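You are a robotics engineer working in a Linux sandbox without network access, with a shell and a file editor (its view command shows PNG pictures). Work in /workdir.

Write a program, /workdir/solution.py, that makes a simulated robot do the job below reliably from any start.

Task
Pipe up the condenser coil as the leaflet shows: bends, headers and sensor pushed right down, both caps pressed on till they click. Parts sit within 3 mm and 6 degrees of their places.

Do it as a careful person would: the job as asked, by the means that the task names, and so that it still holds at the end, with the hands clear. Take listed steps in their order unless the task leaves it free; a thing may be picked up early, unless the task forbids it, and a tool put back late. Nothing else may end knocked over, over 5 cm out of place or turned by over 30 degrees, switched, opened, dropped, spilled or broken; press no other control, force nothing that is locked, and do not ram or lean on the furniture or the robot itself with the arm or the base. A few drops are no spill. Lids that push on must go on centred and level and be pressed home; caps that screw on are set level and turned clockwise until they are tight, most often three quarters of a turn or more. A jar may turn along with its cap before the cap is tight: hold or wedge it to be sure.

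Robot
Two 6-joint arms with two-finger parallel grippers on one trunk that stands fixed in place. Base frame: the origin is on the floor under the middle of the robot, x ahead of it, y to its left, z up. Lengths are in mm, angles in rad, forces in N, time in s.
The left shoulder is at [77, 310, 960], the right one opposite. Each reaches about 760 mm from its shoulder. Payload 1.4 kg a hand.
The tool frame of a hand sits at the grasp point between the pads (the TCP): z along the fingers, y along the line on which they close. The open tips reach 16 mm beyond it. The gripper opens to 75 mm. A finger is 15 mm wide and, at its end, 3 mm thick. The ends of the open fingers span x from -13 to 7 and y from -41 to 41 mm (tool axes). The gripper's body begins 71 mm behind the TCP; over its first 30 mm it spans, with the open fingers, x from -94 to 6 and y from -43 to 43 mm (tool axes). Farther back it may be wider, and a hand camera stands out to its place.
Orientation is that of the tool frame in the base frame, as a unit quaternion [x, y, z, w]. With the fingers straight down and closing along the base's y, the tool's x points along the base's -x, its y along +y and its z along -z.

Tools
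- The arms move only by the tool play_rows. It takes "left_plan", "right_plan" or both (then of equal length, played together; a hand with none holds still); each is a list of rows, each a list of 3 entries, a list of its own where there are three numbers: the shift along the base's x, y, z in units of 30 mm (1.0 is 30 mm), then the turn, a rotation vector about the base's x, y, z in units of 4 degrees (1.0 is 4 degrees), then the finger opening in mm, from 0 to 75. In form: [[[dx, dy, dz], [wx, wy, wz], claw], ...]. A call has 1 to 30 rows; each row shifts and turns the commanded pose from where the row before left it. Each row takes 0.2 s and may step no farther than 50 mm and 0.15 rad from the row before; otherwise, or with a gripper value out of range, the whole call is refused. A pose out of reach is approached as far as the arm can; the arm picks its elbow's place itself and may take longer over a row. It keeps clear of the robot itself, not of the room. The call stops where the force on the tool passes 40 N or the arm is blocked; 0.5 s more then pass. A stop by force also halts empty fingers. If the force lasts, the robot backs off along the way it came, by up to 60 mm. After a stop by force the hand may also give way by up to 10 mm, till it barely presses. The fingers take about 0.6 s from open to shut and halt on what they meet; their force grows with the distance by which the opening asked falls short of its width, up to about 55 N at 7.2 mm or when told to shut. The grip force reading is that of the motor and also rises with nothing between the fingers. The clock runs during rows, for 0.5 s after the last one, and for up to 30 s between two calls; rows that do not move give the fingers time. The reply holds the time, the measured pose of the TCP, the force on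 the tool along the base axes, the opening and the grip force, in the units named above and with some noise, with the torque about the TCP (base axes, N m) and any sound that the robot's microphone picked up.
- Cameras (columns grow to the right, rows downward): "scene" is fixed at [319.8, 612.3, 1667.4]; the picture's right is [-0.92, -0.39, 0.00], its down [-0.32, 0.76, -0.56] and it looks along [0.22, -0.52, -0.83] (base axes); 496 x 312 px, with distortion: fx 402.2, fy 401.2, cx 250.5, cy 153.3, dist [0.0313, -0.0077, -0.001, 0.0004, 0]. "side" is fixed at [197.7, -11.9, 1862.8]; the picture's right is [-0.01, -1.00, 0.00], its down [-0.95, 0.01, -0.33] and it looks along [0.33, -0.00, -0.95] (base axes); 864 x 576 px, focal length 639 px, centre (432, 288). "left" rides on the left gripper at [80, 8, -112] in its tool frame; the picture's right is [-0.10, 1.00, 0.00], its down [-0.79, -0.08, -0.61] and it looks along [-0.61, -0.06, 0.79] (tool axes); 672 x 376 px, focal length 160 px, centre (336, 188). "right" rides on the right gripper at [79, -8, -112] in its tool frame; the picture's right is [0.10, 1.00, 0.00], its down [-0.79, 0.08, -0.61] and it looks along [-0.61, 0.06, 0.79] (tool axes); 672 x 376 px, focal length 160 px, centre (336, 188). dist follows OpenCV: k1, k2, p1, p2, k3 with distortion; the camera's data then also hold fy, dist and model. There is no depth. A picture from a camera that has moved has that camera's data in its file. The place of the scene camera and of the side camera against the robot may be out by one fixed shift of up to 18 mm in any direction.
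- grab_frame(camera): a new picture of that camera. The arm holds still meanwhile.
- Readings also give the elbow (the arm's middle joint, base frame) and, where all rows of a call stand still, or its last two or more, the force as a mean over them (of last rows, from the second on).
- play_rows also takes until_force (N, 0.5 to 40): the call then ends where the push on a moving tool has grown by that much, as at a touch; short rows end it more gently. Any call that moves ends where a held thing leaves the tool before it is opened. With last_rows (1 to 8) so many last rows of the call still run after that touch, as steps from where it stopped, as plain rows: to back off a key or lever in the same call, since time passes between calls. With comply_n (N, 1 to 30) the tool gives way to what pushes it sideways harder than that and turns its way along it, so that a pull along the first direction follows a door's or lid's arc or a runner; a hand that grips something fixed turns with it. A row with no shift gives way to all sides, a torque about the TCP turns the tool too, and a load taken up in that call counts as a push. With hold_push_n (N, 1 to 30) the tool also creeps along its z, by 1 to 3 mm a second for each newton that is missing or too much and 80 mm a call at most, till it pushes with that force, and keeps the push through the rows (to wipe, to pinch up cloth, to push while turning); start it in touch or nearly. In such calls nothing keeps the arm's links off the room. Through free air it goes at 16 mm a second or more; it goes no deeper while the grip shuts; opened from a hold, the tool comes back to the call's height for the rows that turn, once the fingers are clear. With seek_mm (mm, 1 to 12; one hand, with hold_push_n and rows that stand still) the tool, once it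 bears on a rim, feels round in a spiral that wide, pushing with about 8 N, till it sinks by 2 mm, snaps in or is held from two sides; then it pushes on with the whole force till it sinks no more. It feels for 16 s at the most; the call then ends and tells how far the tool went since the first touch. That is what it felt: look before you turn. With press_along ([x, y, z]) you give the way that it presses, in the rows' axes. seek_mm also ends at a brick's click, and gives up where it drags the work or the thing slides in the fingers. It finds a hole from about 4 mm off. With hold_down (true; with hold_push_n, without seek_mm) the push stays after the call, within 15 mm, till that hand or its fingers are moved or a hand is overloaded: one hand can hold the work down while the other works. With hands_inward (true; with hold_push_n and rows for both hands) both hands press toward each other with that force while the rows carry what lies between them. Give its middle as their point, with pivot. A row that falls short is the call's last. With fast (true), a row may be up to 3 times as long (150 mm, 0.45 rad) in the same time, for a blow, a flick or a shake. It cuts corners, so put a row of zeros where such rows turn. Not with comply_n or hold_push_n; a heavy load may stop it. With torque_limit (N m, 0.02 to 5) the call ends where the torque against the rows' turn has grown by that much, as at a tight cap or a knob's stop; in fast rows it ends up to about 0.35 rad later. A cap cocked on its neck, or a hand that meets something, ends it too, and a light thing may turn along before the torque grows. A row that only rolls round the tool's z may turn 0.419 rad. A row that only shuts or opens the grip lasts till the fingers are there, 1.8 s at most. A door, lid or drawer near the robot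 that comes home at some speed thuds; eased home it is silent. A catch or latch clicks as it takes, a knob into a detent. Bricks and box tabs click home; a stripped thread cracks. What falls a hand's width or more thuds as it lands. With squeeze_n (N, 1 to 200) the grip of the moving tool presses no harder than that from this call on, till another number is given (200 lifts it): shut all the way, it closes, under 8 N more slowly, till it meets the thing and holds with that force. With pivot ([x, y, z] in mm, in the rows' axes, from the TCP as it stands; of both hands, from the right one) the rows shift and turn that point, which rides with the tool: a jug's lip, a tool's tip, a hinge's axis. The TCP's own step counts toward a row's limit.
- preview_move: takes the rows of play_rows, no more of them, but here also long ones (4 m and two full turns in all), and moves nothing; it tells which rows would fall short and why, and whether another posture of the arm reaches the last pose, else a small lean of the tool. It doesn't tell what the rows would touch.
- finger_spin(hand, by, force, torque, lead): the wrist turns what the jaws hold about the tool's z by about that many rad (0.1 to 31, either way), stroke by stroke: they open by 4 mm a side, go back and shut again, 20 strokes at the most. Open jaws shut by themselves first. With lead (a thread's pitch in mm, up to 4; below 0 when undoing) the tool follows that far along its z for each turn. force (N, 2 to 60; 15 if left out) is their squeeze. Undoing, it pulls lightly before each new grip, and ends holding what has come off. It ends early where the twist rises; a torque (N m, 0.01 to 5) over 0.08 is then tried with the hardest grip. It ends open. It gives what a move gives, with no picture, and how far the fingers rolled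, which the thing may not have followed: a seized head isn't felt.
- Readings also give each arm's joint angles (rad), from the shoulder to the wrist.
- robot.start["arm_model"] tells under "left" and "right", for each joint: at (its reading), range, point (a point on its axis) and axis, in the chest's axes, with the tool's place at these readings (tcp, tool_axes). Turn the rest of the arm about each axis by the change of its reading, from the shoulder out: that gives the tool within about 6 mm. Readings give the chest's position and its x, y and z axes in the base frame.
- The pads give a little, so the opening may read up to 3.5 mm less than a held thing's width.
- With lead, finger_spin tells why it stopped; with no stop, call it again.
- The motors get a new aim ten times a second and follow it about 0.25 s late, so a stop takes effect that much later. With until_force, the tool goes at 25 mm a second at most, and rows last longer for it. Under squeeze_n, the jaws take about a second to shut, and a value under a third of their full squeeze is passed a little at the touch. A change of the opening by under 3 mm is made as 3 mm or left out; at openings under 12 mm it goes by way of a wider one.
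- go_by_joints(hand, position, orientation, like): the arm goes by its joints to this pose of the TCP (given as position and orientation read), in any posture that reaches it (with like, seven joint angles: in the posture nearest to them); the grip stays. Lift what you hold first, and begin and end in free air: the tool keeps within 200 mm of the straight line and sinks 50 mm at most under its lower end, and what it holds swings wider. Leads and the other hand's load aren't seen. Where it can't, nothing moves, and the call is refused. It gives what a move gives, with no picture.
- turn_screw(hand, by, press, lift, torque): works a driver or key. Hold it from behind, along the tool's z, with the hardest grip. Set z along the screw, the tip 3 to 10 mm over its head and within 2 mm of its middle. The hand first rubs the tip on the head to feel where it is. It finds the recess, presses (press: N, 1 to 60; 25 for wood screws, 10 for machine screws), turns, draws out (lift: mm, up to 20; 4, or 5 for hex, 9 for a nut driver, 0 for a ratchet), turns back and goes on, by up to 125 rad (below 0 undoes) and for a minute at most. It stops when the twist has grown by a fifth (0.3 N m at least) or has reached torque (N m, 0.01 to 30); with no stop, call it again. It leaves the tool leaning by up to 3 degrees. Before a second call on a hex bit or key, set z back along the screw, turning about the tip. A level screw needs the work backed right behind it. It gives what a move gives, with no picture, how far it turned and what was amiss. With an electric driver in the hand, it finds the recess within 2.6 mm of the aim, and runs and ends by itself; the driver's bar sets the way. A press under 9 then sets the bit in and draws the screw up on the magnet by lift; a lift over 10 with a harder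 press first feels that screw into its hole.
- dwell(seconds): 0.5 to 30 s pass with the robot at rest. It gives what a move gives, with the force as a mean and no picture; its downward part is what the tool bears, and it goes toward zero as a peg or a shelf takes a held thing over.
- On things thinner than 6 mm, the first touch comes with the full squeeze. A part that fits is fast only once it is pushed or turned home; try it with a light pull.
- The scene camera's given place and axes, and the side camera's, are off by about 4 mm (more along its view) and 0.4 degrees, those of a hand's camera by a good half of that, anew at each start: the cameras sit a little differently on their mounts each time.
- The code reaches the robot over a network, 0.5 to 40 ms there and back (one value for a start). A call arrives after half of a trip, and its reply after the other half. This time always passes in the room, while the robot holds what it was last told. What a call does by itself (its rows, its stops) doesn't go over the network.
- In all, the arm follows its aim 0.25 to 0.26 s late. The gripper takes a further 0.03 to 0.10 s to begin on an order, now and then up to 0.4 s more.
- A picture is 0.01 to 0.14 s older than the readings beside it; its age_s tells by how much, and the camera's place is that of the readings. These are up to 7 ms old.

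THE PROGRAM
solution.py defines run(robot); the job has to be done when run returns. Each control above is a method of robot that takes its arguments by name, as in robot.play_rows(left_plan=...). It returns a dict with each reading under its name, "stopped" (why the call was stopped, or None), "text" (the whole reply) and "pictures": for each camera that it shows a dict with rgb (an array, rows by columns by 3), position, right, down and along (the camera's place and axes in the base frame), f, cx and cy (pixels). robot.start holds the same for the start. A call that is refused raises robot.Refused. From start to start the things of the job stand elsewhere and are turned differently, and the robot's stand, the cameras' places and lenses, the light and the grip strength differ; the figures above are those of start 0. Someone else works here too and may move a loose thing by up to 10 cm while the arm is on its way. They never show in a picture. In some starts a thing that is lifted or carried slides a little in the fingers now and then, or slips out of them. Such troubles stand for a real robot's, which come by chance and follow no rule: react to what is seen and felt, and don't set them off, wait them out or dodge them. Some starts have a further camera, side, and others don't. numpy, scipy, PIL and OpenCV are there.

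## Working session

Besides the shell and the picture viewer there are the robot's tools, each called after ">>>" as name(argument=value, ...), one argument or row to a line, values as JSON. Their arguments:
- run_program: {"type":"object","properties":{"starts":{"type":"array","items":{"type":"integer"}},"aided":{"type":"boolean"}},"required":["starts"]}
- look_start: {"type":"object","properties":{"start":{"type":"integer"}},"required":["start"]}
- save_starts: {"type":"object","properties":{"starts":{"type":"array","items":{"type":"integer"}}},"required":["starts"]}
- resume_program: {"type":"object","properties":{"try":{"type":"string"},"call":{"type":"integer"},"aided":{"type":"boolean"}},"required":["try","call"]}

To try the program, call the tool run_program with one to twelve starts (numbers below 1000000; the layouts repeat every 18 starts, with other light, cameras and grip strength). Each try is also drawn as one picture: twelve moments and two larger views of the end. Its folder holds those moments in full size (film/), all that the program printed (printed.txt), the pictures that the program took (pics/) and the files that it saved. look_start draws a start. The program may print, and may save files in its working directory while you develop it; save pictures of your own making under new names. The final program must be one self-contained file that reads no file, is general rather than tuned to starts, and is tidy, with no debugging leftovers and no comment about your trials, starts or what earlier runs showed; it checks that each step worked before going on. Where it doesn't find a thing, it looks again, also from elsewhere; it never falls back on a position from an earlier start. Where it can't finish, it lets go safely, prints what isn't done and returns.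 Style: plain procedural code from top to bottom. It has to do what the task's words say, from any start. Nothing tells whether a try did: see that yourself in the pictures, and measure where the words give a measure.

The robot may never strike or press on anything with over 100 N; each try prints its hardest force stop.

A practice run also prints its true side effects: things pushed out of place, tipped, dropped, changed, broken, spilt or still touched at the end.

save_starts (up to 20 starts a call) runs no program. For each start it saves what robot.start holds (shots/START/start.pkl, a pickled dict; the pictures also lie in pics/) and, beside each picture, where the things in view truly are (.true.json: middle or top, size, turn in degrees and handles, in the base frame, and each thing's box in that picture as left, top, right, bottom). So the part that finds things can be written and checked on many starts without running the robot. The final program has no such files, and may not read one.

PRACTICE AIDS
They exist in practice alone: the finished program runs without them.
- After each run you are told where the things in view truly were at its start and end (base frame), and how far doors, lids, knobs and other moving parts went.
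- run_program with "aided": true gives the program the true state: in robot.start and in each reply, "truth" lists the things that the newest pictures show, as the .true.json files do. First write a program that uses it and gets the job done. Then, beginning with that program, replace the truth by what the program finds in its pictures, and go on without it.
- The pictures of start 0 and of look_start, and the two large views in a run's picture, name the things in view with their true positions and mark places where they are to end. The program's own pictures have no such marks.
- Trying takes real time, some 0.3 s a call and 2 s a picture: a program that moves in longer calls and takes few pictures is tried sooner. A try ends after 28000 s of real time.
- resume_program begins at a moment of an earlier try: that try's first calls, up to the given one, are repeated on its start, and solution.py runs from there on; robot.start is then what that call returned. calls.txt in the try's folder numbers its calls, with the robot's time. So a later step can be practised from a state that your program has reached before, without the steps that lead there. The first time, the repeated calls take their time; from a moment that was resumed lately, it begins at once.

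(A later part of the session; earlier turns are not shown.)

```bash
cd /workdir; cat p/g_grasp.py
```

```text
# ---------------------------------------------------------------- choosing a grasp

TIP = np.array([3.0, 0, 16])  # the corner of the fingertips that is lowest when the camera is underneath
PAD = np.array([-4.0, 0, 7])  # the middle of the pads' ends
EDGE = np.array([-3.0, 0, 12.5])  # the point of the pads that can meet a thin part that lies on the table
CLEAR = 16  # how much wider than a part the fingers open
ASKEW = 15  # the fitness that is lost with each degree that a part leans as it is seated
SEAT, STAND, LAY = range(3)  # what is done with a part that is taken
CHOICES = [(20, SEAT), (20, STAND), (0, SEAT), (0, STAND), (20, LAY), (0, LAY)]  # in order of liking, with the fitness needed
CHOICES += [(least, aim) for least in (-30, -60, -100) for aim in (SEAT, STAND, LAY)]


def grasp(R, spot, point, width, cost=0.0, clear=CLEAR, dip=0.0, flaw=0.0):
    """The tool turned by R in a part's axes, with a point of the tool at a spot of the part. It dips lower to grip."""
    return SimpleNamespace(T=frame(R, np.subtract(spot, R @ point)), width=width, opening=width + clear, cost=cost, dip=dip, flaw=flaw)


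def pinches(bearings, tilts, height, width, past=0.0, cost=0.0, clear=CLEAR):
    """Grasps of something upright, with a level closing axis and the fingertips at that height, that far past its middle."""
    return [grasp(pointing(0, 0, 0, b, t)[:3, :3], carry(at(0, 0, height, b), (past, 0, 0)), TIP, width,
                  cost + 0.2 * abs(t - 35), clear) for b in bearings for t in tilts]


def cap_grasps(width):
    """The flatter the hand lies, the higher it has to grip to keep its camera off the table."""
    around = range(0, 360, 5)
    return (pinches(around, range(10, 53, 2), 5, width, 1.5) + pinches(around, [54], 8, width, 2, 8)
            + pinches(around, [56], 12.2, width, 0.5, 25))


def tube_grasps(spots, leans, width):
    """Grasps of a tube along x, with the fingers leaning along it."""
    return [grasp(turn('z', side) @ turn('y', np.radians(180 - lean)), spot, PAD, width, 0.15 * abs(lean) + 0.1 * abs(spot[0]))
            for spot in spots for lean in leans for side in (0, np.pi)]


def header_grasps(r, stub):
    """A header is hard to place by eye when the camera looks along it from the level of its tube."""
    grasps = pinches(range(0, 360, 6), range(20, 78, 4), 75, 2 * stub, 3)
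    grasps += tube_grasps([(x, 0, 60) for x in (-55, -35, 35, 55)], range(-30, 61, 6), 2 * r)
    for g in grasps:
        g.flaw = np.clip(80 - np.linalg.norm((carry(g.T, LENS) - [0, 0, 60])[1:]), 0, 50)
    return grasps


def across(spot, axis, width):
    """A hold on a tube: its spot, the lines along which the fingers may close, and its width."""
    return np.array(spot), ring((0, 0, 0), 1 / 1.004, axis, 40), width


def spanning(spot, slant, width):
    """A hold round the whole of a bend: on both legs, or slanting from one foot to the far shoulder."""
    return np.array(spot), np.outer((1, -1), turn('y', np.radians(-slant))[:, 0]), width


GRASPS = {
    'bend': (pinches((90, -90), [*range(14, 54, 2), *range(54, 59)], 11.5, 50.8, 1.2) + pinches((90, -90), [56], 12.3, 50.8, 1.2, 4)
             + tube_grasps([(0, 0, 36.65)], range(-30, 64, 3), 12.7)),
    'inlet header': header_grasps(9.5, 7.9),
    'outlet header': header_grasps(7.94, 6.35),
    'red cap': cap_grasps(21.3),
    'blue cap': cap_grasps(18),
    'sensor': pinches(range(0, 360, 5), range(10, 66, 3), 30, 15.7, 2.5, clear=26),
}
HOLDS = {
    'bend': ([spanning((0, 0, 13), 0, 50.8)] + [spanning((-2.3 * s, 0, 16), a * s, 55.5) for s in (1, -1) for a in (25, 30, 35, 40, 45)]
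             + [across((19.05 * np.cos(a), 0, 17.6 + 19.05 * np.sin(a)), (-np.sin(a), 0, np.cos(a)), 12.7) for a in np.radians(range(0, 181, 15))]
             + [across((x, 0, z), (0, 0, 1), 12.7) for x in (-19.05, 19.05) for z in (6, 12)]),
    'inlet header': [across((0, 0, 83), (0, 0, 1), 15.8)] + [across((x, 0, 60), (1, 0, 0), 19) for x in (-25, 25)],
    'outlet header': [across((0, 0, 83), (0, 0, 1), 12.7)] + [across((x, 0, 60), (1, 0, 0), 15.9) for x in (-25, 25)],
    'red cap': [across((0, 0, 10), (0, 0, 1), 21.3)],
    'blue cap': [across((0, 0, 10), (0, 0, 1), 18)],
    'sensor': [across((0, 0, 37), (0, 0, 1), 15.7)],
}
STEADY = ('bend', 'red cap', 'blue cap')  # parts that right themselves when they are stood a little askew
LYING = {'bend': 6.4, 'inlet header': 7, 'outlet header': 6.5, 'red cap': 11, 'blue cap': 9.3, 'sensor': 7.6}  # height of the foot


def fallen_grasps(part):
    """Grasps of a part that lies anyhow, with a nearly level closing axis and the fingers at any lean.

    Where there is little room, the fingers barely open, and find the last of the way down by themselves.
    """
    grasps, above = [], part.T[2, :3]
    manners = (PAD, CLEAR, 3, 0), (EDGE, CLEAR, 3, 8), (EDGE, 6, 3, 14), (EDGE, 5, 7, 30), (EDGE, 5, 11, 50), (EDGE, 5, 14, 70)
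    for spot, lines, width in HOLDS[part.kind]:
        for y in lines[abs(lines @ above) < 0.35]:
            z = (y * (y @ above) - above) / np.sqrt(1 - (y @ above) ** 2)
            cost = 80 * abs(y @ above) + 0.3 * np.linalg.norm(np.cross(y, spot - middle_of(part.kind)))
            for lean in range(-40, 53, 4):
                R = np.array([np.cross(y, z), y, z]).T @ turn('y', np.radians(-lean))
                grasps += [grasp(R, spot + dip * above, point, width, cost + 0.1 * abs(lean), clear, dip, flaw)
                           for point, clear, dip, flaw in manners]
    return grasps


def stances(kind, G):
    """The ways to leave a part on the table that is gripped from G (in its axes), with a merit for each."""
    roll = 0 if kind in TURNS else np.degrees(np.arctan2(G[1, 1], G[0, 1]))
    ways = [(100 - abs(a), up(TABLE) @ twist(np.r_[0, 0, 0, G[:3, 1] * np.radians(a)])) for a in ((0, 7, -7) if kind in STEADY else (0,))]
    ways += [(0, up(TABLE + LYING[kind]) @ frame(turn('x', s * np.pi / 2)) @ at(0, 0, 0, -roll)) for s in (1, -1)]
    return [(merit, T) for merit, T in ways if abs((T @ G)[2, 1]) < 0.27 and (T @ G)[2, 2] < (-0.2 if merit else -0.4)]


def bare_table():
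    return [np.full(CELLS, TABLE + gap, np.float32) for gap in GAPS]


def leaving_merit(kind, grasps):
    """For each grasp, the merit of the best way in which it can leave the part on the table: above 0 if that is upright."""
    merit, points = np.full(len(grasps), NEVER), gripper_points(40)
    for k, g in enumerate(grasps):
        for bonus, T in stances(kind, g.T):
            if carry(T @ g.T, points)[:, 2].min() > TABLE + (3 if bonus else -1):
                merit[k] = max(merit[k], bonus)
    return merit


def ways_round(kind, T):
    return [T @ at(0, 0, 0, angle) for angle in TURNS.get(kind, range(0, 360, 15))]


def seatings(kind, seat):
    """The poses in which a part can enter its seat. Where the arm's reach ends, a short part may lean a little."""
    return [leaning(T, angle) for angle in ((0, 2, 4, 6) if kind in STEADY else (0,)) for T in ways_round(kind, seat)]


def ratings(hand, kind, grasps, places, maps, wanted=True, taking=True):
    """The fitness of each wanted grasp for a part at each of these places. Taking it also needs a good view of it."""
    poses, flaws = np.array([g.T for g in grasps]), np.array([g.flaw for g in grasps])
    openings = np.array([g.opening if taking else g.width + CLEAR for g in grasps])
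    merit = np.full((len(places), len(poses)), NEVER)
    for opening in set(openings):
        points = gripper_points(opening)
        for row, T in zip(merit, places):
            some = wanted & (openings == opening) & (abs(poses[:, :3, 1] @ T[2, :3]) < (0.4 if taking else 0.27))
            row[some] = fitness(hand, T @ poses[some], maps, points)
            if taking:
                row[some] -= flaws[some] + 40 * (1 - in_sight(maps, T @ poses[some], PAD))
            else:
                row[some] -= ASKEW * lean_of(T)
    return merit


def plan(parts, grasps, targets, least, whim, wish=None):
    """The best part, hand and grasp, of those with at least that fitness at the part and at one of the targets, if any.

    whim varies the choice, and wish gives each hand a further merit for each grasp.
    """
    kind, options = parts[0].kind, []
    before, after = relief(taking=parts), relief(parts if len(parts) == 1 else ())
    for hand in SIDE:
        taking = ratings(hand, kind, grasps, [part.T for part in parts], before, wish[hand] > NEVER / 2 if wish else True)
        putting = ratings(hand, kind, grasps, targets, after, taking.max(0) >= least, False).max(0) if targets else least
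        merit = np.where((taking >= least) & (putting >= least), taking + putting, NEVER)
        merit += S.random.normal(0, whim, merit.shape) - [g.cost for g in grasps] + (wish[hand] if wish else 0)
        for row, part in zip(merit, parts):
            row += 10 * (part.T[2, 3] < TABLE + 3) + SIDE[hand] * part.T[1, 3] / 20  # leave what both hands can reach
            options.append(SimpleNamespace(merit=row.max(), part=part, hand=hand, grasp=grasps[row.argmax()], targets=targets))
    best = max(options, key=lambda option: option.merit)
    return best if best.merit > NEVER / 2 else None


def free_spots(kind, stance=up(TABLE)):
    """Poses in which such a part can rest on the table in that stance, with room around it."""
    spots = np.array([at(x, y, 0, yaw) for x in range(370, 660, 30) for y in range(-480, 481, 30) for yaw in range(0, 360, 30)])
    around = np.vstack([ring((*X.mean(0)[:2], TABLE + 12.5), r, n=8) for _, X in moved(SHAPES[kind], stance) for r in (8, 20)])
    return spots[clearance(relief(), spots, around) == GAPS[-1]] @ stance


def handy_spots(kind, seat, least):
    """Free places on the table from which a part is taken well with the grasp that best suits its seat.

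    There are two lists: the best places, and the best of those that the other hand can reach too.
    """
    maps, grasps, suits = relief(), GRASPS[kind], {}
    for hand, side in SIDE.items():
        taking = ratings(hand, kind, grasps, [at(430, 250 * side, TABLE, yaw) for yaw in range(0, 360, 30)], bare_table()).max(0)
        seating = ratings(hand, kind, grasps, seatings(kind, seat), maps, taking >= least, False).max(0)
        worse = np.minimum(taking, seating)
        suits[hand] = np.where(worse >= least, worse - [g.cost / 2 for g in grasps], NEVER)
    hand = max(SIDE, key=lambda name: suits[name].max())
    if suits[hand].max() == NEVER:
        return []
    g, spots = grasps[suits[hand].argmax()], free_spots(kind)
    merit = fitness(hand, spots @ g.T, maps, gripper_points(g.opening)) - 40 * (1 - in_sight(maps, spots @ g.T, PAD))
    order = np.argsort(np.linalg.norm(spots[:, :2, 3] - [430, 250 * SIDE[hand]], axis=1) / 100 - merit)
    spots = spots[order[merit[order] >= least]]
    return [[T for spot in some[:30 if kind in TURNS else 6] for T in ways_round(kind, spot)]
            for some in (spots, spots[abs(spots[:, 1, 3]) < 70]) if len(some)]


def choose(parts, job, wish=None):
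    """A plan that leads straight to the seat if there is a good one, or else to a spot where the grip is changed."""
    upright = [part for part in parts if lean_of(part.T) < 9 or part is job.part and job.entered]
    fallen = [(part, fallen_grasps(part)) for part in parts if not wish and not any(part is other for other in upright)]
    leaving, whim, seats = {}, min(2 * job.tries, 8), seatings(job.kind, job.seat)
    for least, aim in sorted(CHOICES, key=lambda choice: job.set_down * choice[1]):
        option = None
        if upright and aim != LAY:
            for targets in [seats] if aim == SEAT else handy_spots(job.kind, job.seat, least):
                option = option or plan(upright, GRASPS[job.kind], targets, least, whim, wish)
        for k, (part, grasps) in enumerate(fallen):
            if not option and aim == SEAT and job.kind not in STEADY:
                option = plan([part], grasps, seats, least, whim)
            elif not option and aim != SEAT:
                leaving[k] = leaving[k] if k in leaving else leaving_merit(job.kind, grasps)
                merit = np.where((leaving[k] > 0) | (aim == LAY), leaving[k], NEVER)
                option = plan([part], grasps, [], least, whim, dict.fromkeys(SIDE, merit))
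        if option:
            option.direct = aim == SEAT
            return option
    return None
```

```bash
cd /workdir; cat p/h_work.py
```

```text
# ---------------------------------------------------------------- taking a part and seating it

def part_pose(hand):
    return tool_pose(hand) @ camera_mount(hand) @ S.arms[hand].held.grip


def foot(hand):
    """The foot of the held part, in the tool's axes."""
    return (camera_mount(hand) @ S.arms[hand].held.grip)[:3, 3]


def holding(hand, T):
    """The tool pose that puts the held part at T."""
    return T @ inv(camera_mount(hand) @ S.arms[hand].held.grip)


def refit(v, part, f):
    """In place of a poor fit, a clearly better one that allows for a part that leans or lies some way off."""
    if f.score > 0.65:
        return f
    loose, others = spread(6, 6, 4, 3, 3, 3), scenery([part])
    wide = max(search(v, part.shape, f.T, loose, (12, 12, 6), others=others),
               fit([v], part.shape, f.T, loose, (12, 10, 8, 6, 4, 3, 2, 1.5, 1.5), others), key=worth)
    note('refit', f.score, f.count, wide.score, wide.count, deg(untwist(inv(f.T) @ wide.T)))
    return wide if wide.score > 0.65 and worth(wide) > 1.5 * worth(f) else f


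def close_in(hand, part, f, g, goal, within):
    """Bring the open fingers to where goal puts them for that grasp, and fit the part again from there."""
    shake = adjoint(g.T) @ spread(0.7, 1.3, 0.7, 0.15, 0.15, 0.15) @ adjoint(g.T).T
    part.T = f.T
    settle(hand, goal, PAD, within, height=within + 0.5)
    v = glance(hand)
    f = refit(v, part, fit([v], part.shape, f.T, f.cov + shake, (4, 3, 2, 1.5, 1.5), scenery([part])))
    keep('pre', v, Tp=f.T, kind=part.kind); note('found', f.score, f.count, deg(untwist(inv(part.T) @ f.T)))
    if f.points > 40 and f.score < 0.28:
        raise Trouble('the part is not where it was')
    return f


def pick(option):
    """Look at the part from three heights on the way down to it, and grip it; a little deeper if the grip is poor.

    Returns False if the part turns out to lean otherwise than was thought, so that another grasp has to be chosen.
    """
    hand, part, g = option.hand, option.part, option.grasp
    use(hand)
    travel(hand, raised(hand, part.T @ g.T, 60), g.opening)
    v = glance(hand)
    f = refit(v, part, search(v, part.shape, part.T, resting(part.T, 8, 2, 1), (14, 14, 0), others=scenery([part])))
    keep('pre', v, Tp=f.T, kind=part.kind); note('found', f.score, f.count, deg(untwist(inv(part.T) @ f.T)))
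    if f.score < 0.45 or np.linalg.norm(carry(f.T - part.T, middle_of(part.kind))) > 14:
        raise Trouble('the part is not where it was')
    if lean_of(inv(part.T) @ f.T) > 9:
        part.T = f.T
        return False
    f = close_in(hand, part, f, g, raised(hand, f.T @ g.T, 25), 3)
    for deeper, slack in ((0, 1.85), (1.3, 2.1), (1.3, 3)):
        for _ in range(3):
            f = close_in(hand, part, f, g, up(-g.dip) @ f.T @ g.T @ up(deeper), 1.6)
            aside = carry(inv(tool_pose(hand)) @ up(-g.dip) @ f.T @ g.T @ up(deeper), PAD) - PAD
            note('aside', aside)
            if np.linalg.norm(aside * [1, 0.6, 1]) < 2:
                break
        part.grip = part.gripped = inv(tool_pose(hand) @ frame(p=(0, aside[1], 0)) @ camera_mount(hand)) @ f.T
        width = set_fingers(hand, 0)
        note('grip', width, g.width)
        if -slack < width - g.width < 1.5:
            S.arms[hand].held, part.T, part.seated, part.done = part, None, False, False
            return True
        set_fingers(hand, g.opening)
    raise Trouble('the grip missed')


def lift(hand, height):
    """Lift the held part by that height, however much its weight bends the arm."""
    S.arms[hand].settled = 0
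    settle(hand, raised(hand, tool_pose(hand), height), PAD, 15, 3, 10)
    check_hold(hand)


def see_held(hand, needed=True):
    """Correct the arm's place and the grip on the held part from a picture, also where it has slid or swung in the fingers."""
    check_hold(hand)
    part, v, others = S.arms[hand].held, look(hand), scenery()
    T, pads = v.T @ part.gripped, tool_pose(hand) @ frame(p=PAD)
    A = adjoint(inv(T) @ pads)
    firm, loose, far = spread(1, 1, 1, 2, 2, 2), A @ spread(2.5, 1, 2.5, 5, 6, 5) @ A.T, (6, 4, 3, 2, 1.5, 1.5)
    if part.kind in CAPS:  # a header swings easily in the fingers, and shows it well
        f = fit([v], part.shape, v.T @ part.grip, loose, far, others, T)
    else:
        f = fit([v], part.shape, v.T @ part.grip, firm, others=others, expected=T)
    keep('held', v, Tp=f.T, kind=part.kind, gripped=T); note('held', v.anchored, untwist(S.arms[hand].drift)[:3], f.score, f.count, deg(untwist(inv(T) @ f.T)), S.reading[hand + '_width'])
    slid = [(up(-drop) @ T, T) for drop in (-4, 0, 4, 8, 12)]
    swung = [(pads @ frame(turn('y', np.radians(a))) @ inv(pads) @ T,) * 2 for a in range(-75, 76, 15)]
    for guesses, doubt, poor, gain in ((slid, firm, 0.72, 1.25), (slid, loose, 0.55, 1.4), (swung, loose, 0.45, 1.4)):
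        if f.score < poor:
            doubt = doubt + resting(T, 0, 6, 0)
            other = max((fit([v], part.shape, start, doubt, far, others, expected) for start, expected in guesses), key=worth)
            if other.score > 0.6 and worth(other) > max(gain * worth(f), 15):
                f, part.gripped = other, inv(v.T) @ other.T
            keep('slid', v, Tp=other.T, kind=part.kind); note('slid', other.score, other.count, f is other, (other.T - T)[:3, 3], deg(untwist(inv(T) @ other.T))[3:])
    if f.score > 0.3:
        part.grip = inv(v.T) @ f.T
    elif needed:
        raise Trouble('the part is not seen in the hand')


def best_way(hand, seat):
    """The pose in which the held part, as it is gripped, goes best into its seat."""
    targets, maps, width = np.array(seatings(S.arms[hand].held.kind, seat)), relief(), S.reading[hand + '_width']
    merit = fitness(hand, up(6) @ holding(hand, targets), maps, gripper_points(width + 4))
    if merit.max() < NEVER / 2:
        raise Trouble('the grip does not suit the seat')
    merit += np.maximum(fitness(hand, holding(hand, targets), maps, gripper_points(width + CLEAR)), -50)
    return targets[np.argmax(merit - [2 * ASKEW * lean_of(T) for T in targets])]


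def nearest_way(hand, seat):
    """The way round in which the held part is in its seat."""
    return min(ways_round(S.arms[hand].held.kind, seat), key=lambda T: np.linalg.norm(T - part_pose(hand)))


def give(hand, T):
    """How far the foot of a part held at T moves for each newton that pushes it up."""
    q, point = joints_for(hand, holding(hand, T)), foot(hand)
    pushed = q + torques(hand, q, [0, 0, 0.01], point) / STIFFNESS
    return 100 * (carry(forward(hand, pushed), point) - carry(forward(hand, q), point))


def proud(hand, target):
    """How high the held part is above its seat."""
    check_hold(hand)
    return (part_pose(hand) - target)[2, 3]


def half_span(kind):
    """How far a part's legs are from its middle."""
    return 2 * PITCH if kind in CAPS else PITCH / 2 * (kind == 'bend')


def astray(kind, T, target):
    """How far beside its place the worse leg of a part is."""
    legs = [[s * half_span(kind), 0, 0] for s in (1, -1)]
    return np.linalg.norm((carry(T, legs) - carry(target, legs))[:, :2], axis=1).max()


def line_up(hand, T):
    """Bring the held part to T in free air, by eye."""
    kind = S.arms[hand].held.kind
    settle(hand, holding(hand, up(9) @ T), foot(hand), 3, height=6)
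    for count in range(5):
        see_held(hand)
        note('hover', (part_pose(hand) - T)[:3, 3], np.degrees(part_pose(hand)[:2, 2]), astray(kind, part_pose(hand), T))
        if count and astray(kind, part_pose(hand), T) < 1.4 + half_span(kind) / 100:
            break
        settle(hand, holding(hand, T), foot(hand), 1.1, 3)


def wiggle(hand, T):
    """Press the held part lightly towards T while circling and twisting it, until it gets there.

    A bend is hardly moved sideways, as it would tip over in the fingers.
    """
    kind, width, t = S.arms[hand].held.kind, S.reading[hand + '_width'], np.linspace(0, np.pi, 24)
    radius, twisting = (1.2, 4) if kind == 'bend' else (3, 1.8 * (kind in CAPS))
    for size, phase in ((0.7, 0), (1, 2), (1.3, 4)):
        way = []
        for swell, a, b in zip(size * np.sin(t), 4 * t + phase, 4 * t):
            shift = at(radius * swell * np.cos(a), radius * swell * np.sin(a), 0, twisting * swell * np.sin(b))
            q = joints_for(hand, holding(hand, T @ shift))
            way.append(q + torques(hand, q, [0, 0, -1.3], foot(hand)) / STIFFNESS)
        stopped = play(hand, steps(hand, commanded(hand), way[0], 4) + trembling(way, 1.4, 1.4) + way[-1:])
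        note('wiggle', (part_pose(hand) - T)[:3, 3], S.reading[hand + '_width'])
        if stopped or proud(hand, T) < 0 or S.reading[hand + '_width'] < width - 0.8:
            break


def away(hand, T):
    """The level direction from the hand's camera to a part held at T, along which it is judged least well."""
    sight = (T - holding(hand, T) @ camera_mount(hand))[:3, 3] * [1, 1, 0]
    return sight / np.linalg.norm(sight)


def hemmed_in(hand):
    """Whether the held part is stopped both ways when it is nudged to and fro, as it is inside a tube but not beside it."""
    T = part_pose(hand)
    for way in (-away(hand, T), away(hand, T)):
        glide(hand, holding(hand, frame(p=8 * way) @ T), 2)
        note('nudged', (part_pose(hand) - T)[:3, 3] @ way, (part_pose(hand) - T)[:3, 3])
        if (part_pose(hand) - T)[:3, 3] @ way > 5:
            return False
    glide(hand, holding(hand, T), 2)
    return True


def insert(hand, target, depth, beyond):
    """Lower the held part into its seat, aiming that far beyond it. Tells whether it is seen to have gone in."""
    skid = give(hand, target) / give(hand, target)[2] * [1, 1, 0]  # on a rim, for each mm that the hand goes on down
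    aim = frame(p=beyond * away(hand, target) - 3 * skid) @ target
    note('aim', (aim - target)[:2, 3])
    line_up(hand, up(depth + 7) @ aim)
    for height in (depth - 7, max(depth - 14, -2)):
        glide(hand, holding(hand, up(height) @ aim), 1.5)
        note('sunk', (part_pose(hand) - target)[:3, 3], np.degrees(part_pose(hand)[:2, 2]))
    if proud(hand, target) > depth - 6:
        wiggle(hand, up(depth - 6) @ target)
        note('wiggled', (part_pose(hand) - target)[:3, 3], np.degrees(part_pose(hand)[:2, 2]))
    if not -6 < proud(hand, target) < depth - 5:
        return False
    glide(hand, holding(hand, up(max(proud(hand, target) - 5, -2)) @ target), 1.5)
    see_held(hand)
    note('centred', (part_pose(hand) - target)[:3, 3], np.degrees(part_pose(hand)[:2, 2]), astray(S.arms[hand].held.kind, part_pose(hand), target))
    return astray(S.arms[hand].held.kind, part_pose(hand), target) < 4.5 and -6 < proud(hand, target) < depth - 5


def push_down(hand, target):
    """Take the held part right down in its seat and hold it straight there."""
    for force in (0, 4, 0):
        if proud(hand, target) < 4 and lean_of(inv(target) @ part_pose(hand)) < 2:
            break
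        if force and proud(hand, target) >= 4:
            glide(hand, holding(hand, target), 3, force, foot(hand))
        glide(hand, holding(hand, up(-2) @ target), 2)
        see_held(hand)
        note('pushed', (part_pose(hand) - target)[:3, 3], np.degrees(part_pose(hand)[:2, 2]))


def thrust(hand, target, forces):
    """Lean on the held part as hard as the wrist allows, then give it short thrusts until it is heard to click.

    This ends at once where the part turns out not to rest on anything.
    """
    T, point = holding(hand, up(proud(hand, target)) @ target), foot(hand)
    rest = joints_for(hand, T)
    yields = torques(hand, rest, [0, 0, -1], point) / STIFFNESS
    steady = min(7, 0.11 / abs(yields[3:]).max())
    base = rest + yields * steady
    stopped = glide(hand, T, 8, steady, point)
    for force in forces:
        if stopped or clicked() or proud(hand, target) < -7:
            break
        way = steps(hand, base, rest + yields * force, 140, 0.4)
        stopped = play(hand, steps(hand, commanded(hand), base, 10)) or play(hand, way + way[-2::-1] + [base], fast=True)
        note('thrust', force, (part_pose(hand) - target)[:3, 3], S.heard)
    glide(hand, holding(hand, up(np.clip(proud(hand, target), -1, 4)) @ target), 8)


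def clicked():
    return any('snap' in sound or 'click' in sound for sound in S.heard)


def release(hand, T):
    """Let go of the held part, which is expected at T, and lift the hand clear."""
    arm = S.arms[hand]
    part, arm.held = arm.held, None
    part.T = T
    set_fingers(hand, min(S.reading[hand + '_width'] + CLEAR, 75))
    glide(hand, raised(hand, tool_pose(hand), 30))
    return part


def resting_place(hand, handy):
    """Where to leave the held part: at one of the handy poses, else upright, else lying so that it can be raised."""
    kind, maps, options = S.arms[hand].held.kind, relief(), []
    points = gripper_points(min(S.reading[hand + '_width'] + CLEAR, 75))
    room = cv2.distanceTransform((maps[0] <= TABLE).astype(np.uint8), cv2.DIST_L2, 3) * CELL
    groups = [(bonus, free_spots(kind, stance)) for bonus, stance in stances(kind, holding(hand, np.eye(4)))]
    for bonus, spots in groups + [(200, np.array(handy))] * bool(handy):
        i, j = ((spots[:, :2, 3] - CORNER) / CELL).astype(int).T
        merit = bonus + fitness(hand, up(0 if bonus else 5) @ holding(hand, spots), maps, points) + np.minimum(room[i, j], 80) / 4
        if not bonus:
            raising = [pointing(*carry(T, HOLDS[kind][0][0]) + [0, 0, 8], np.degrees(np.arctan2(*-T[1::-1, 2])), 35, 180) for T in spots]
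            merit += np.maximum(fitness(hand, np.reshape(raising, (-1, 4, 4)), maps, points), -30) - 50
        options += zip(merit - np.linalg.norm(spots[:, :2, 3] - [430, 250 * SIDE[hand]], axis=1) / 50, spots)
    merit, T = max(options, key=lambda option: option[0], default=(NEVER, None))
    note('rest', merit, T[:3, 3] if options else 0, lean_of(T) if options else 0)
    if merit < NEVER / 2:
        raise Trouble('there is no place to leave the part')
    return T


def stand(hand, handy=()):
    """Leave the held part on the table."""
    see_held(hand, False)
    T, part = resting_place(hand, handy), S.arms[hand].held
    travel(hand, raised(hand, holding(hand, T), 45))
    see_held(hand, False)
    settle(hand, holding(hand, up(12) @ T), foot(hand), 3)
    see_held(hand, False)
    middle = carry(camera_mount(hand) @ part.grip, middle_of(part.kind))
    glide(hand, holding(hand, T), 1.5, min(10 / give(hand, T)[2], 3.5), middle)
    note('stood', (part_pose(hand) - T)[:3, 3], np.degrees(part_pose(hand)[:2, 2]))
    rest = levelled(part.kind, part_pose(hand))
    release(hand, up((T - rest)[2, 3]) @ rest)
    if lean_of(rest) > 9:  # a part that is laid down turns or rolls as it is let go
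        forget(part)
        look_into([], part.kind, rest)
        if missing(part.kind):
            raise Trouble('the part is not seen where it was left')


def measure(views, part, target):
    """The best fit of a part that should be in its seat, from the nearest pictures together and from each alone."""
    near = sorted((v for v in views if v.anchored), key=lambda v: np.linalg.norm((v.T - target)[:3, 3]))[:3] or views[:1]
    others, doubt = scenery([part]), spread(0.8, 0.8, 5, 4, 4, 1.5)
    for group in [near] * (len(near) > 1) + [[v] for v in near]:
        f = fit(group, part.shape, target, doubt, (5, 4, 3, 2, 1.5, 1.5), others)
        keep('free', group[0], Tp=f.T, kind=part.kind); note('seen', part.kind, len(group), group[0].anchored, f.score, f.count, (f.T - target)[:3, 3], np.degrees(f.T[:2, 2]))
        if f.score > 0.55 and f.count > 25 and max(coloured(v, part.shape, f.T, others) for v in group) > 0.3:
            return f.T
    return None


def judge(views, job):
    """Measure a job's part. Tells whether it is right down and upright, or None if the pictures do not show that.

    A cap that has clicked is one piece with its header, so that is measured in its place.
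    """
    base = job.on or job
    T = measure(views, base.part, base.seat)
    if T is None:
        return None
    good = abs(T - base.seat)[2, 3] < 2.5 and lean_of(T) < (3 if base.kind in CAPS else 8)
    base.part.T = base.seat if good else T
    job.part.T, job.part.done = base.part.T @ inv(base.seat) @ job.seat, good
    job.entered = astray(base.kind, T, base.seat) < 3.5 and (T - base.seat)[2, 3] < base.depth - 5
    base.part.done = base.part.done and job.entered
    return good


def put(hand, job):
    """Bring the held part over its seat and put it in; a cap until it clicks."""
    S.heard = []
    for beyond in (0, 2, -2, 3.5, -3.5):
        target = best_way(hand, job.seat)
        travel(hand, raised(hand, holding(hand, target), job.depth + 35))
        see_held(hand)
        if insert(hand, target, job.depth, beyond) and (job.kind != 'sensor' or hemmed_in(hand)):
            push_down(hand, target)
            if job.forces:
                thrust(hand, target, job.forces)
            if clicked() or not job.on:
                return
        lift(hand, job.depth + 15 - proud(hand, target))
    raise Trouble('the part does not go home')


def confirm(views, job):
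    """Judge a job's part, and forget it if it is not seen in its seat."""
    if judge(views, job) is None:
        forget(job.part)
        job.part = None


def check_seat(hand, job):
    confirm(close_views(hand, (job.on or job).seat[:3, 3] + [0, 0, 30]), job)


def leave(hand, job):
    """Let go of a part in its seat and check it, from several sides if need be."""
    job.seat = nearest_way(hand, job.seat)
    job.part = release(hand, job.seat)
    job.part.seated = True
    if not judge([look(hand)], job):
        check_seat(hand, job)
        if not job.part:
            raise Trouble('the part is not seen in its seat')
```

```bash
cd /workdir; cat p/i_rake.py p/k_job.py; cat p/x_dev.py p/x8.py p/x9.py p/x9a.py
```

```text
# ---------------------------------------------------------------- fetching a cap that is out of reach

STROKE, BEHIND = 24, 25  # how far one stroke draws the cap, and how far behind the cap's middle the leg comes down


def within_reach(cap, T, maps, enough):
    """Whether a cap at T can be taken with some reach and room to spare."""
    hand = near_hand(cap.T[:3, 3])
    poses = at(*T[:3, 3], bearing_of(hand, T)) @ np.array([g.T for g in pinches(range(-45, 46, 15), range(26, 58, 4), 5, 0)])
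    return fitness(hand, poses, maps, gripper_points(22 + CLEAR)).max() >= enough


def rake_poses(spot, bearing):
    """Header poses that dip one leg to the table at a spot, with the rest of the header nearer to the robot."""
    return np.array([at(*spot[:2], TABLE + 5.5, bearing + yaw) @ frame(turn('y', np.radians(dip))) @ at(-2 * PITCH, 0, 0, flip)
                     for yaw in range(-50, 51, 10) for dip in (8, 14) for flip in (0, 180)])


def rake_wish(header, cap):
    """For each hand, how well each grasp of the header suits raking the cap with it."""
    hand, grasps = near_hand(cap.T[:3, 3]), np.array([g.T for g in GRASPS[header.kind]])
    bearing = bearing_of(hand, cap.T)
    spot = carry(at(*cap.T[:3, 3], bearing), (BEHIND, 0, 0))
    merit = np.max([reach_merit(hand, T @ grasps, (0, 30)) for T in rake_poses(spot, bearing)], 0)
    in_view = abs(carry_all(grasps, LENS)[:, 1]) > 50
    by_stub = carry_all(grasps, PAD)[:, 2] > 70
    return {side: np.where(by_stub & (side == hand), merit + 25 * in_view, NEVER) for side in SIDE}


def carry_all(poses, point):
    return poses[:, :3, :3] @ point + poses[:, :3, 3]


def plan_stroke(hand, cap):
    """The header's first pose, relative to the cap's place, and the pull that takes the cap towards a handy spot."""
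    maps, with_cap, points, options = relief([cap]), relief(), hand_points(hand), []
    bearing, rim = bearing_of(hand, cap.T), np.vstack([ring((0, 0, 10), r, n=12) for r in (5, 11)])
    for angle in range(-75, 76, 15):
        way = turn('z', np.radians(bearing + angle))[:, 0]
        for length in range(10, 130, 6):
            goal = frame(p=cap.T[:3, 3] - way * length)
            room = clearance(maps, goal[None], rim)[0]
            if room < 2:
                break
            if within_reach(cap, goal, maps, 42):
                pull = -way * (min(length, STROKE) + BEHIND - 16)
                starts = rake_poses(cap.T[:3, 3] + way * BEHIND, bearing)
                merit = np.min([fitness(hand, frame(p=pull * t) @ holding(hand, starts), maps, points) for t in (0, 0.5, 1)], 0)
                merit -= 0.1 * abs(np.arange(len(starts)) // 4 - 5) * 10
                start = frame(p=-cap.T[:3, 3] * [1, 1, 0]) @ starts[merit.argmax()]
                options.append((merit.max() - 0.3 * length + room, start, pull))
                break
    best = max(options, key=lambda option: option[0], default=(NEVER,))
    return best[1:] if best[0] > NEVER / 2 else None


def far_cap(header):
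    """The cap that belongs on this header, if it stands out of reach."""
    for cap in S.parts:
        if cap.kind == CAPS.get(header.kind) and not cap.seated and not within_reach(cap, cap.T, relief([header, cap]), 35):
            return cap
    return None


def follow(hand, cap):
    """Find the cap again near where it is expected. Tells whether it was seen; it must be if it is in plain view."""
    v = glance(hand)
    f = search(v, cap.shape, cap.T, resting(cap.T, 8, 1.5, 1), (16, 16, 0), others=scenery([cap]) + held_shape(hand, v.T))
    keep('rake', v, Tp=f.T, kind=cap.kind); note('follow', f.score, f.count, f.T[:3, 3], (f.T - cap.T)[:3, 3])
    if f.points > 60 and f.score < 0.3:
        raise Trouble('the cap is not where it was')
    if f.score > 0.5 and f.count > 15:
        cap.T = f.T
    return cap.T is f.T


def rake(hand, cap):
    """Draw a far cap nearer, stroke by stroke, with a leg of the held header."""
    for _ in range(8):
        stroke = None if within_reach(cap, cap.T, relief([cap]), 37) else plan_stroke(hand, cap)
        if stroke is None:
            return
        start, pull = stroke
        note('stroke', cap.T[:2, 3], pull, yaw_of(start))
        travel(hand, raised(hand, holding(hand, at(*cap.T[:2, 3], 0) @ start), 50))
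        see_held(hand)
        for height, within in ((30, 3), (22, 1.5)):
            follow(hand, cap)
            settle(hand, holding(hand, at(*cap.T[:2, 3], height) @ start), foot(hand), within)
        T, way = holding(hand, at(*cap.T[:2, 3], 0) @ start), pull / np.linalg.norm(pull)
        glide(hand, T)
        note('down', miss(hand, T, foot(hand)))
        glide(hand, frame(p=pull) @ T, 2)
        note('pulled', miss(hand, frame(p=pull) @ T, foot(hand)))
        glide(hand, frame(p=pull - 8 * way + [0, 0, 30]) @ T)
        cap.T = frame(p=pull - (BEHIND - 16) * way) @ cap.T
        if not follow(hand, cap):
            travel(hand, raised(hand, tool_pose(hand), 90))
            follow(hand, cap)


# ---------------------------------------------------------------- the job

TRIES = 10


def seat(a, b):
    """Where the foot of a part that joins two mouths belongs."""
    across = MOUTHS[b] - MOUTHS[a]
    return S.coil @ at(*(MOUTHS[a] + MOUTHS[b])[:2] / 2, -12.5, np.degrees(np.arctan2(across[1], across[0])))


def list_jobs():
    """The leaflet's steps, each with the part's seat, how deep it goes in, the thrusts it may need and what it sits on."""
    def job(kind, T, depth=12.5, forces=(), on=None):
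        return SimpleNamespace(kind=kind, seat=T, depth=depth, forces=forces, on=on, part=None, entered=False,
                               clicked=False, set_down=False, tries=0)

    in_rows, diagonal = [(1, 2), (5, 6), (9, 10), (13, 14), (17, 18), (21, 22)], [(8, 16), (3, 11), (12, 20), (7, 15)]
    headers = [job('inlet header', seat(0, 4)), job('outlet header', seat(19, 23))]
    caps = [job(CAPS[on.kind], on.seat @ up(81), 15, (16, 20, 25, 30, 36, 44, 52), on) for on in headers]
    sensor = job('sensor', S.coil @ at(*WELL) @ up(-24), 24, (12,))
    return [job('bend', seat(*pair)) for pair in in_rows + diagonal] + headers + caps + [sensor]


def finished(job):
    return job.part is not None and job.part.done


def free_hand():
    """Lift the working hand clear, and leave what it still holds on the table. Tells whether a part has been lost."""
    hand = S.busy
    for _ in range(2):
        try:
            glide(hand, raised(hand, tool_pose(hand), 40))
            if S.arms[hand].held and S.reading[hand + '_width'] >= 6:
                stand(hand)
            break
        except Trouble as trouble:
            print(trouble)
    lost, S.arms[hand].held = S.arms[hand].held, None
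    if lost:
        set_fingers(hand, 75)
        forget(lost)
    return lost is not None


def recover(job):
    """After trouble with a job: free the hand, and see whether a lost part has gone into the seat."""
    job.clicked |= clicked()
    if S.busy and free_hand() and (job.clicked or not job.on):
        job.part = new_part(job.kind, job.seat, True)
        check_seat(S.busy, job)
    elif job.part and not job.part.done and not job.on:
        forget(job.part)
        job.part = None


def attempt(job):
    """Take a part for this job and seat it, or bring it to where it can be gripped better."""
    parts = [job.part] if job.part else [part for part in S.parts if part.kind == job.kind and not part.seated]
    parts = [part for part in parts if part.T[2, 3] > MOUTH + PLATE - 10] or parts  # one on the coil may be in the way
    if not parts:
        job.tries += 3
        raise Trouble('the part is not found')
    cap = far_cap(parts[0]) if job.kind in CAPS else None
    option = cap and choose(parts, job, rake_wish(parts[0], cap))
    if not option:
        cap, option = None, choose(parts, job)
    if not option:
        if job.on and far_cap(job.on.part):  # the header has to come off again, to rake the cap nearer
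            job.on.part.done = False
        job.tries += 3
        raise Trouble('the part is out of reach')
    say_plan(option)
    hand, in_place = option.hand, job.part and job.entered and option.direct and not cap
    if not pick(option):
        return
    job.part, job.set_down = None, not option.direct and bool(option.targets)
    if in_place:
        see_held(hand)
        push_down(hand, nearest_way(hand, job.seat))
        return leave(hand, job)
    lift(hand, 40)
    if cap:
        rake(hand, cap)
    if not option.direct:
        return stand(hand, option.targets)
    put(hand, job)
    leave(hand, job)


def next_job(jobs):
    """The first step that is not done, can be done now and has not been given up."""
    ready = [job for job in jobs if not finished(job) and job.tries < TRIES and (job.on is None or finished(job.on))]
    return ready[0] if ready else None


def work(jobs):
    while next_job(jobs):
        job = next_job(jobs)
        try:
            if S.upset:
                recover(S.upset)
            S.upset, S.heard = None, []
            if not S.surveyed:
                survey(jobs)
                S.surveyed = True
            if not finished(job):
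                attempt(job)
        except Trouble as trouble:
            print(f'{job.kind}: {trouble}', S.reading['time'], S.heard)
            S.upset, S.surveyed = S.upset or job, False
        job.tries += 1


def withdraw():
    """Free the working hand and park it."""
    for _ in range(3):
        try:
            if S.busy:
                free_hand()
                use(None)
        except Trouble as trouble:
            print(trouble)


def inspect(jobs):
    """Measure all seated parts again from both hands, and from close by where one seems amiss."""
    views = []
    for hand, side in SIDE.items():
        withdraw()
        try:
            views += close_views(hand, carry(S.coil, (0, 90 * side, 40)))
        except Trouble as trouble:
            print(trouble)
    for v in views: keep('end', v, anchored=v.anchored)
    for job in filter(finished, jobs):
        if not any(other.on is job and other.part for other in jobs) and not judge(views, job):
            try:
                check_seat(near_hand(job.seat[:3, 3]), job)
            except Trouble as trouble:
                print(trouble)


def set_up(robot):
    """Find the coil, which fixes the world frame."""
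    S.robot, S.reading, S.random = robot, robot.start, np.random.default_rng(0)
    S.arms, S.parts, S.fixtures, S.heard, S.upset, S.surveyed = {}, [], [], [], None, False
    S.busy = 'right'  # so that it is parked before the left hand sets out
    v = view(robot.start['pictures']['scene'])
    rough = spot_coil(v, np.array([640, 25, MOUTH]), (150, 225, 0), range(-12, 13, 4))
    S.coil = fit([v], COIL, rough, spread(10, 10, 0.1, 0.01, 0.01, 3), (2, 1.5, 1.5)).T
    for hand in SIDE:
        set_up_arm(hand)


def run(robot):
    set_up(robot)
    jobs = list_jobs()
    work(jobs)
    inspect(jobs)
    work(jobs)
    withdraw()
    undone = [f'step {k + 1} ({job.kind})' for k, job in enumerate(jobs) if not finished(job)]
    print('not done: ' + ', '.join(undone) if undone else 'all parts are seated')
import pickle, time
np.set_printoptions(precision=2, suppress=True, linewidth=200)
LOG=[]
def deg(v): return np.r_[v[:3],np.degrees(v[3:])]
def keep(tag,v,**k):
    LOG.append(dict(tag=tag,T=v.T,rgb=cv2.imencode('.jpg',v.rgb.astype(np.uint8)[...,::-1],[1,97,cv2.IMWRITE_JPEG_SAMPLING_FACTOR,cv2.IMWRITE_JPEG_SAMPLING_FACTOR_444])[1],f=v.f,c=v.c,dist=v.dist,blind=v.blind,coil=S.coil,parts=[(p.kind,p.T) for p in S.parts],time=S.reading['time'],truth=getattr(S,'truth',None),models={h:a.model for h,a in S.arms.items()},fixtures=S.fixtures,**k))
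def dump(): pickle.dump(LOG,open('log.pkl','wb'))
def truth(name,near=None):
    t=[a for a in S.truth if name in a['name']]
    if near is not None: t=[min(t,key=lambda a:np.linalg.norm(np.array(a['centre'])-near))]
    return t
import builtins
def print(*a,**k):
    with open('notes.txt','a') as f: builtins.print(*a,**k,file=f)
    if 'x_quiet' not in globals() or not str(a[0]).startswith((' ','PLAN')): builtins.print(*a,**k)
def note(*a): print('   ',*[round(float(x),2) if isinstance(x,(float,np.floating)) else x for x in a])
def say_plan(o):
    T=o.part.T@o.grasp.T; U=[t@o.grasp.T for t in o.targets] or [T]; pts=gripper_points(o.grasp.opening); k=(fitness(o.hand,np.array(U),relief([o.part]),pts)-(np.array([ASKEW*lean_of(t) for t in o.targets]) if o.targets else 0)).argmax(); U=U[k]
    print('PLAN %.0fs'%S.reading['time'],'' if getattr(o,'direct',1) else 'VIA',o.part.kind,o.hand,round(o.merit),o.part.T[:3,3].round(),'lean',round(lean_of(o.part.T)),'tilt',round((180-lean_of(T))*np.sign(-T[2,0])),'cant',round(np.degrees(np.arcsin(T[2,1]))),o.grasp.width,o.grasp.opening,'margin',margin(o.hand,np.array([T,U])).round(),'gap',clearance(relief(taking=[o.part]),np.array([T,U]),pts),'sight %.1f'%in_sight(relief(taking=[o.part]),T[None],PAD)[0],'ASKEW %.0f'%lean_of(o.targets[k]) if o.targets and lean_of(o.targets[k])>1 else '')
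x_quiet=1
real_run=run
def run(robot):
    try:
        grab=robot.grab_frame
        class Wrap:
            def __getattr__(self,n): return getattr(robot,n)
            def grab_frame(self,**k):
                r=grab(**k); S.truth=r.get('truth'); return r
        real_run(Wrap())
    finally:
        dump(); print('time',S.reading['time'])
x_quiet=1
def drop_test(robot,which,drops):
    global play
    jobs=[]; real=play
    rng=np.random.default_rng(int(abs(sum(robot.start['left_position'])*1000+robot.start['pictures']['scene']['rgb'].sum()))%10**8)
    def fake(hand,joints,opening=None,**o):
        import inspect as I
        names=[f.function for f in I.stack(0)[1:5]]; job=next_job(jobs)
        if S.arms[hand].held and getattr(job,'drop',0) and (names[:2]==['travel','put'] or names==['glide','settle','lift','attempt'] and job.early):
            job.drop-=1; k=int(rng.integers(2,max(3,min(len(joints)-2,14)))) if names[0]=='travel' else int(rng.integers(5,len(joints)-10))
            real(hand,joints[:k]); T=part_pose(hand); real(hand,[joints[k-1]]*2,min(S.reading[hand+'_width']+12,75)); real(hand,[joints[k-1]]*2,0)
            print('DROP',job.kind,names[0],k,len(joints),T[:3,3].round(),S.reading['time'],S.reading[hand+'_width'])
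            return 'dropped'
        return real(hand,joints,opening,**o)
    play=fake
    try:
        grab=robot.grab_frame
        class Wrap:
            def __getattr__(self,n): return getattr(robot,n)
            def grab_frame(self,**k):
                r=grab(**k); S.truth=r.get('truth'); return r
        set_up(Wrap()); every=list_jobs(); jobs+=[every[k] for k in which]
        for k in drops: every[k].drop=1; every[k].early=rng.random()<0.6
        global choose
        base=choose
        def eager(parts,job,wish=None):
            fallen=[p for p in parts if lean_of(p.T)>9]
            return (fallen and base(fallen,job,wish)) or base(parts,job,wish)
        choose=eager
        work(jobs)
        use(None)
    finally:
        dump(); print('done',''.join(str(int(finished(j))) for j in jobs),S.reading['time'])
def run(robot): drop_test(robot,[0,4,7,10,11,12,13,14],[0,4,7,10,13,14])
```

```bash
cd /workdir; cp -r p p_old12; cat t68.py; cat t54.py; cat t73.py; cat t46.py; nproc
```

```text
from t54 import *
import lg,os
lg.print=lambda *a,**k: builtins.print(*a,**k)
FARS={0:'blue cap',3:'blue cap',5:'red cap blue cap',7:'red cap',12:'blue cap',14:'red cap blue cap'}
F=pickle.load(open('v/final.pkl','rb')); runs={}
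for k in F:
    if isinstance(k,str): runs[int(k.split('start')[1])%18]=k
for s in (map(int,sys.argv[1:]) if sys.argv[1:] else sorted(runs)):
    d=runs[s]; L=load(d); t0=[e for e in L if e['tag']=='pre'][0]['time']
    jobs=state(d,t0-1,s); S.reading['time']=0
    for h in SIDE: S.arms[h].model=F[d,h]
    print('==',s,d,S.coil[:2,3],[round(lost_reach(h)) for h in SIDE],flush=True)
    for j in jobs:
      for k in range(3):
        parts=[p for p in S.parts if p.kind==j.kind and not p.done]; t=time.time()
        o=None if j.on and j.kind in FARS.get(s,'') else choose(parts,j)
        if not o: j.kind in FARS.get(s,'') or print('NO PLAN',j.kind); parts[0].T=j.seat; parts[0].done=parts[0].seated=True; break
        pts=gripper_points(o.grasp.opening)
        T=o.part.T@o.grasp.T; target=o.targets[(fitness(o.hand,np.array(o.targets)@o.grasp.T,relief([o.part]),pts)-[ASKEW*lean_of(t) for t in o.targets]).argmax()]; U=target@o.grasp.T
        m=margin(o.hand,np.array([T,U])); g=clearance(relief(taking=[o.part]),np.array([T,U]),pts)
        if k or lean_of(target)>1 or not o.direct or m.min()<8 or g.min()<2 or in_sight(relief(taking=[o.part]),T[None],PAD)[0]<.6 or ('header' in j.kind and o.grasp.flaw>10): print(jobs.index(j) if 0 else [x is j for x in jobs].index(True),k,'%.0fs'%(time.time()-t),round(o.grasp.flaw),end=' '); say_plan(o)
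        o.part.T=j.seat if o.direct else target; o.part.done=o.part.seated=o.direct; j.set_down=not o.direct
        if o.direct: break
from t15 import *
from lg import load
import builtins
print=builtins.print
def state(d,t,layout):
    scene(layout,False); S.reading['time']=t
    L=load(d); e=[e for e in L if e['time']<=t][-1]; nxt=[e for e in L if e['time']>t][0]
    S.coil=e['coil']; S.parts=[]
    for k,T in nxt['parts']:
        if T is not None:
            p=new_part(k,T); p.seated=p.done=T[2,3]>820
    S.fixtures=find_fixtures([x['v'] for x in L if x['tag']=='s' and x['time']<=t][-12:])
    return list_jobs()
def show():
    maps=relief(); im=np.clip((maps[0]-735)*1.5,0,255).astype(np.uint8); cv2.imwrite('v/a.png',cv2.resize(im[100:380,100:650][::-1,::-1],None,fx=2,fy=2,interpolation=0))
if __name__=='__main__':
    jobs=state('034_start237',2188,3); show()
    j=jobs[12]; cap=[p for p in S.parts if p.kind=='red cap']; print(cap[0].T[:3,3],S.coil[:3,3])
    o=choose(cap,j); print(o and (o.hand,o.merit,o.direct))
    G=GRASPS['red cap']
    for hand in SIDE:
        a=ratings(hand,'red cap',G,[cap[0].T],relief(taking=cap))[0]; b=ratings(hand,'red cap',G,ways_round('red cap',j.seat),relief(cap),taking=False).max(0)
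        tilts=np.array([round(180-lean_of(g.T)) for g in G])
        print(hand,[(t,round(a[tilts==t].max()),round(b[tilts==t].max())) for t in sorted(set(tilts))])
    for least in (20,0,-30,-60,-100): print(least,len(handy_spots('red cap',j.seat,least)))
from lg import *
import glob,collections
KEY={'bend':'bend','inlet header':'inlet','outlet header':'outlet','red cap':'red','blue cap':'blue','sensor':'coil sensor'}
out=[]
for d in sorted(glob.glob('runs/048_*'))+['runs/045_start296']:
    d=d[5:]; notes=[l.split() for l in open(f'runs/{d}/notes.txt') if l.startswith('    stray')]
    L=load(d); E=[e for e in L if e['tag']=='stray']
    G=[]
    for e in E:
        if G and G[-1][0]['time']==e['time'] and len(G[-1])<3 and np.allclose(G[-1][0]['Tp'],e['Tp']): G[-1].append(e)
        else: G.append([e])
    for g in G:
        e=g[0]; T=e['Tp']; kind=e['kind']; oth=[x for k,t in e['parts'] if t is not None for x in moved(SHAPES[k],t)]+moved(COIL+COIL_BODY,e['coil'])+e['fixtures']
        V=[x['v'] for x in g]
        j=fit(V,SHAPES[kind],T,spread(.1,.1,.1,.1,.1,.1),(1.5,),oth)
        F=[fit([v],SHAPES[kind],T,spread(1,1,1,.5,.5,.5),(3,2,1.5),oth) for v in V]
        s=sum(f.count for f in F)/max(sum(f.points for f in F),1)
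        c=np.mean([coloured(v,SHAPES[kind],T,oth) for v in V])
        sh=np.array([655 if e['coil'][0,3]>630 else 605,round((e['coil'][1,3])/50)*50,0])-e['coil'][:3,3]*[1,1,0]
        tr=[t for t in (e['truth'] or []) if KEY[kind] in t['name'] and 'holder' not in t['name'] and ('cap' in t['name'])==('cap' in kind)]
        X=np.vstack([X for _,X in moved(SHAPES[kind],T)]); mid=(X.min(0)+X.max(0))/2+sh
        err=min([np.linalg.norm(mid-t['centre']) for t in tr],default=99)
        out.append((kind,round(err),round(j.score,2),round(s,2),round(float(c),2),j.count,d[-3:],round(e['time'])))
for o in sorted(out,key=lambda o:(o[1]>12,o[0],o[3])): print(*o)
from lg import *
ims=[];names=[]
for a in sys.argv[1:]:
    d,t0,t1,tags=a.split(':'); 
    for e in [e for e in load(d) if float(t0)<=e['time']<=float(t1) and e['tag'] in tags.split(',')][:6]:
        ims.append(partview(e,e['kind'],260 if 'header' in e['kind'] else 140,(300,240),False)); names.append('%s %s %.0f'%(d[-3:],e['tag'],e['time']))
mont(ims,6,'v/a.png',names)
2
```

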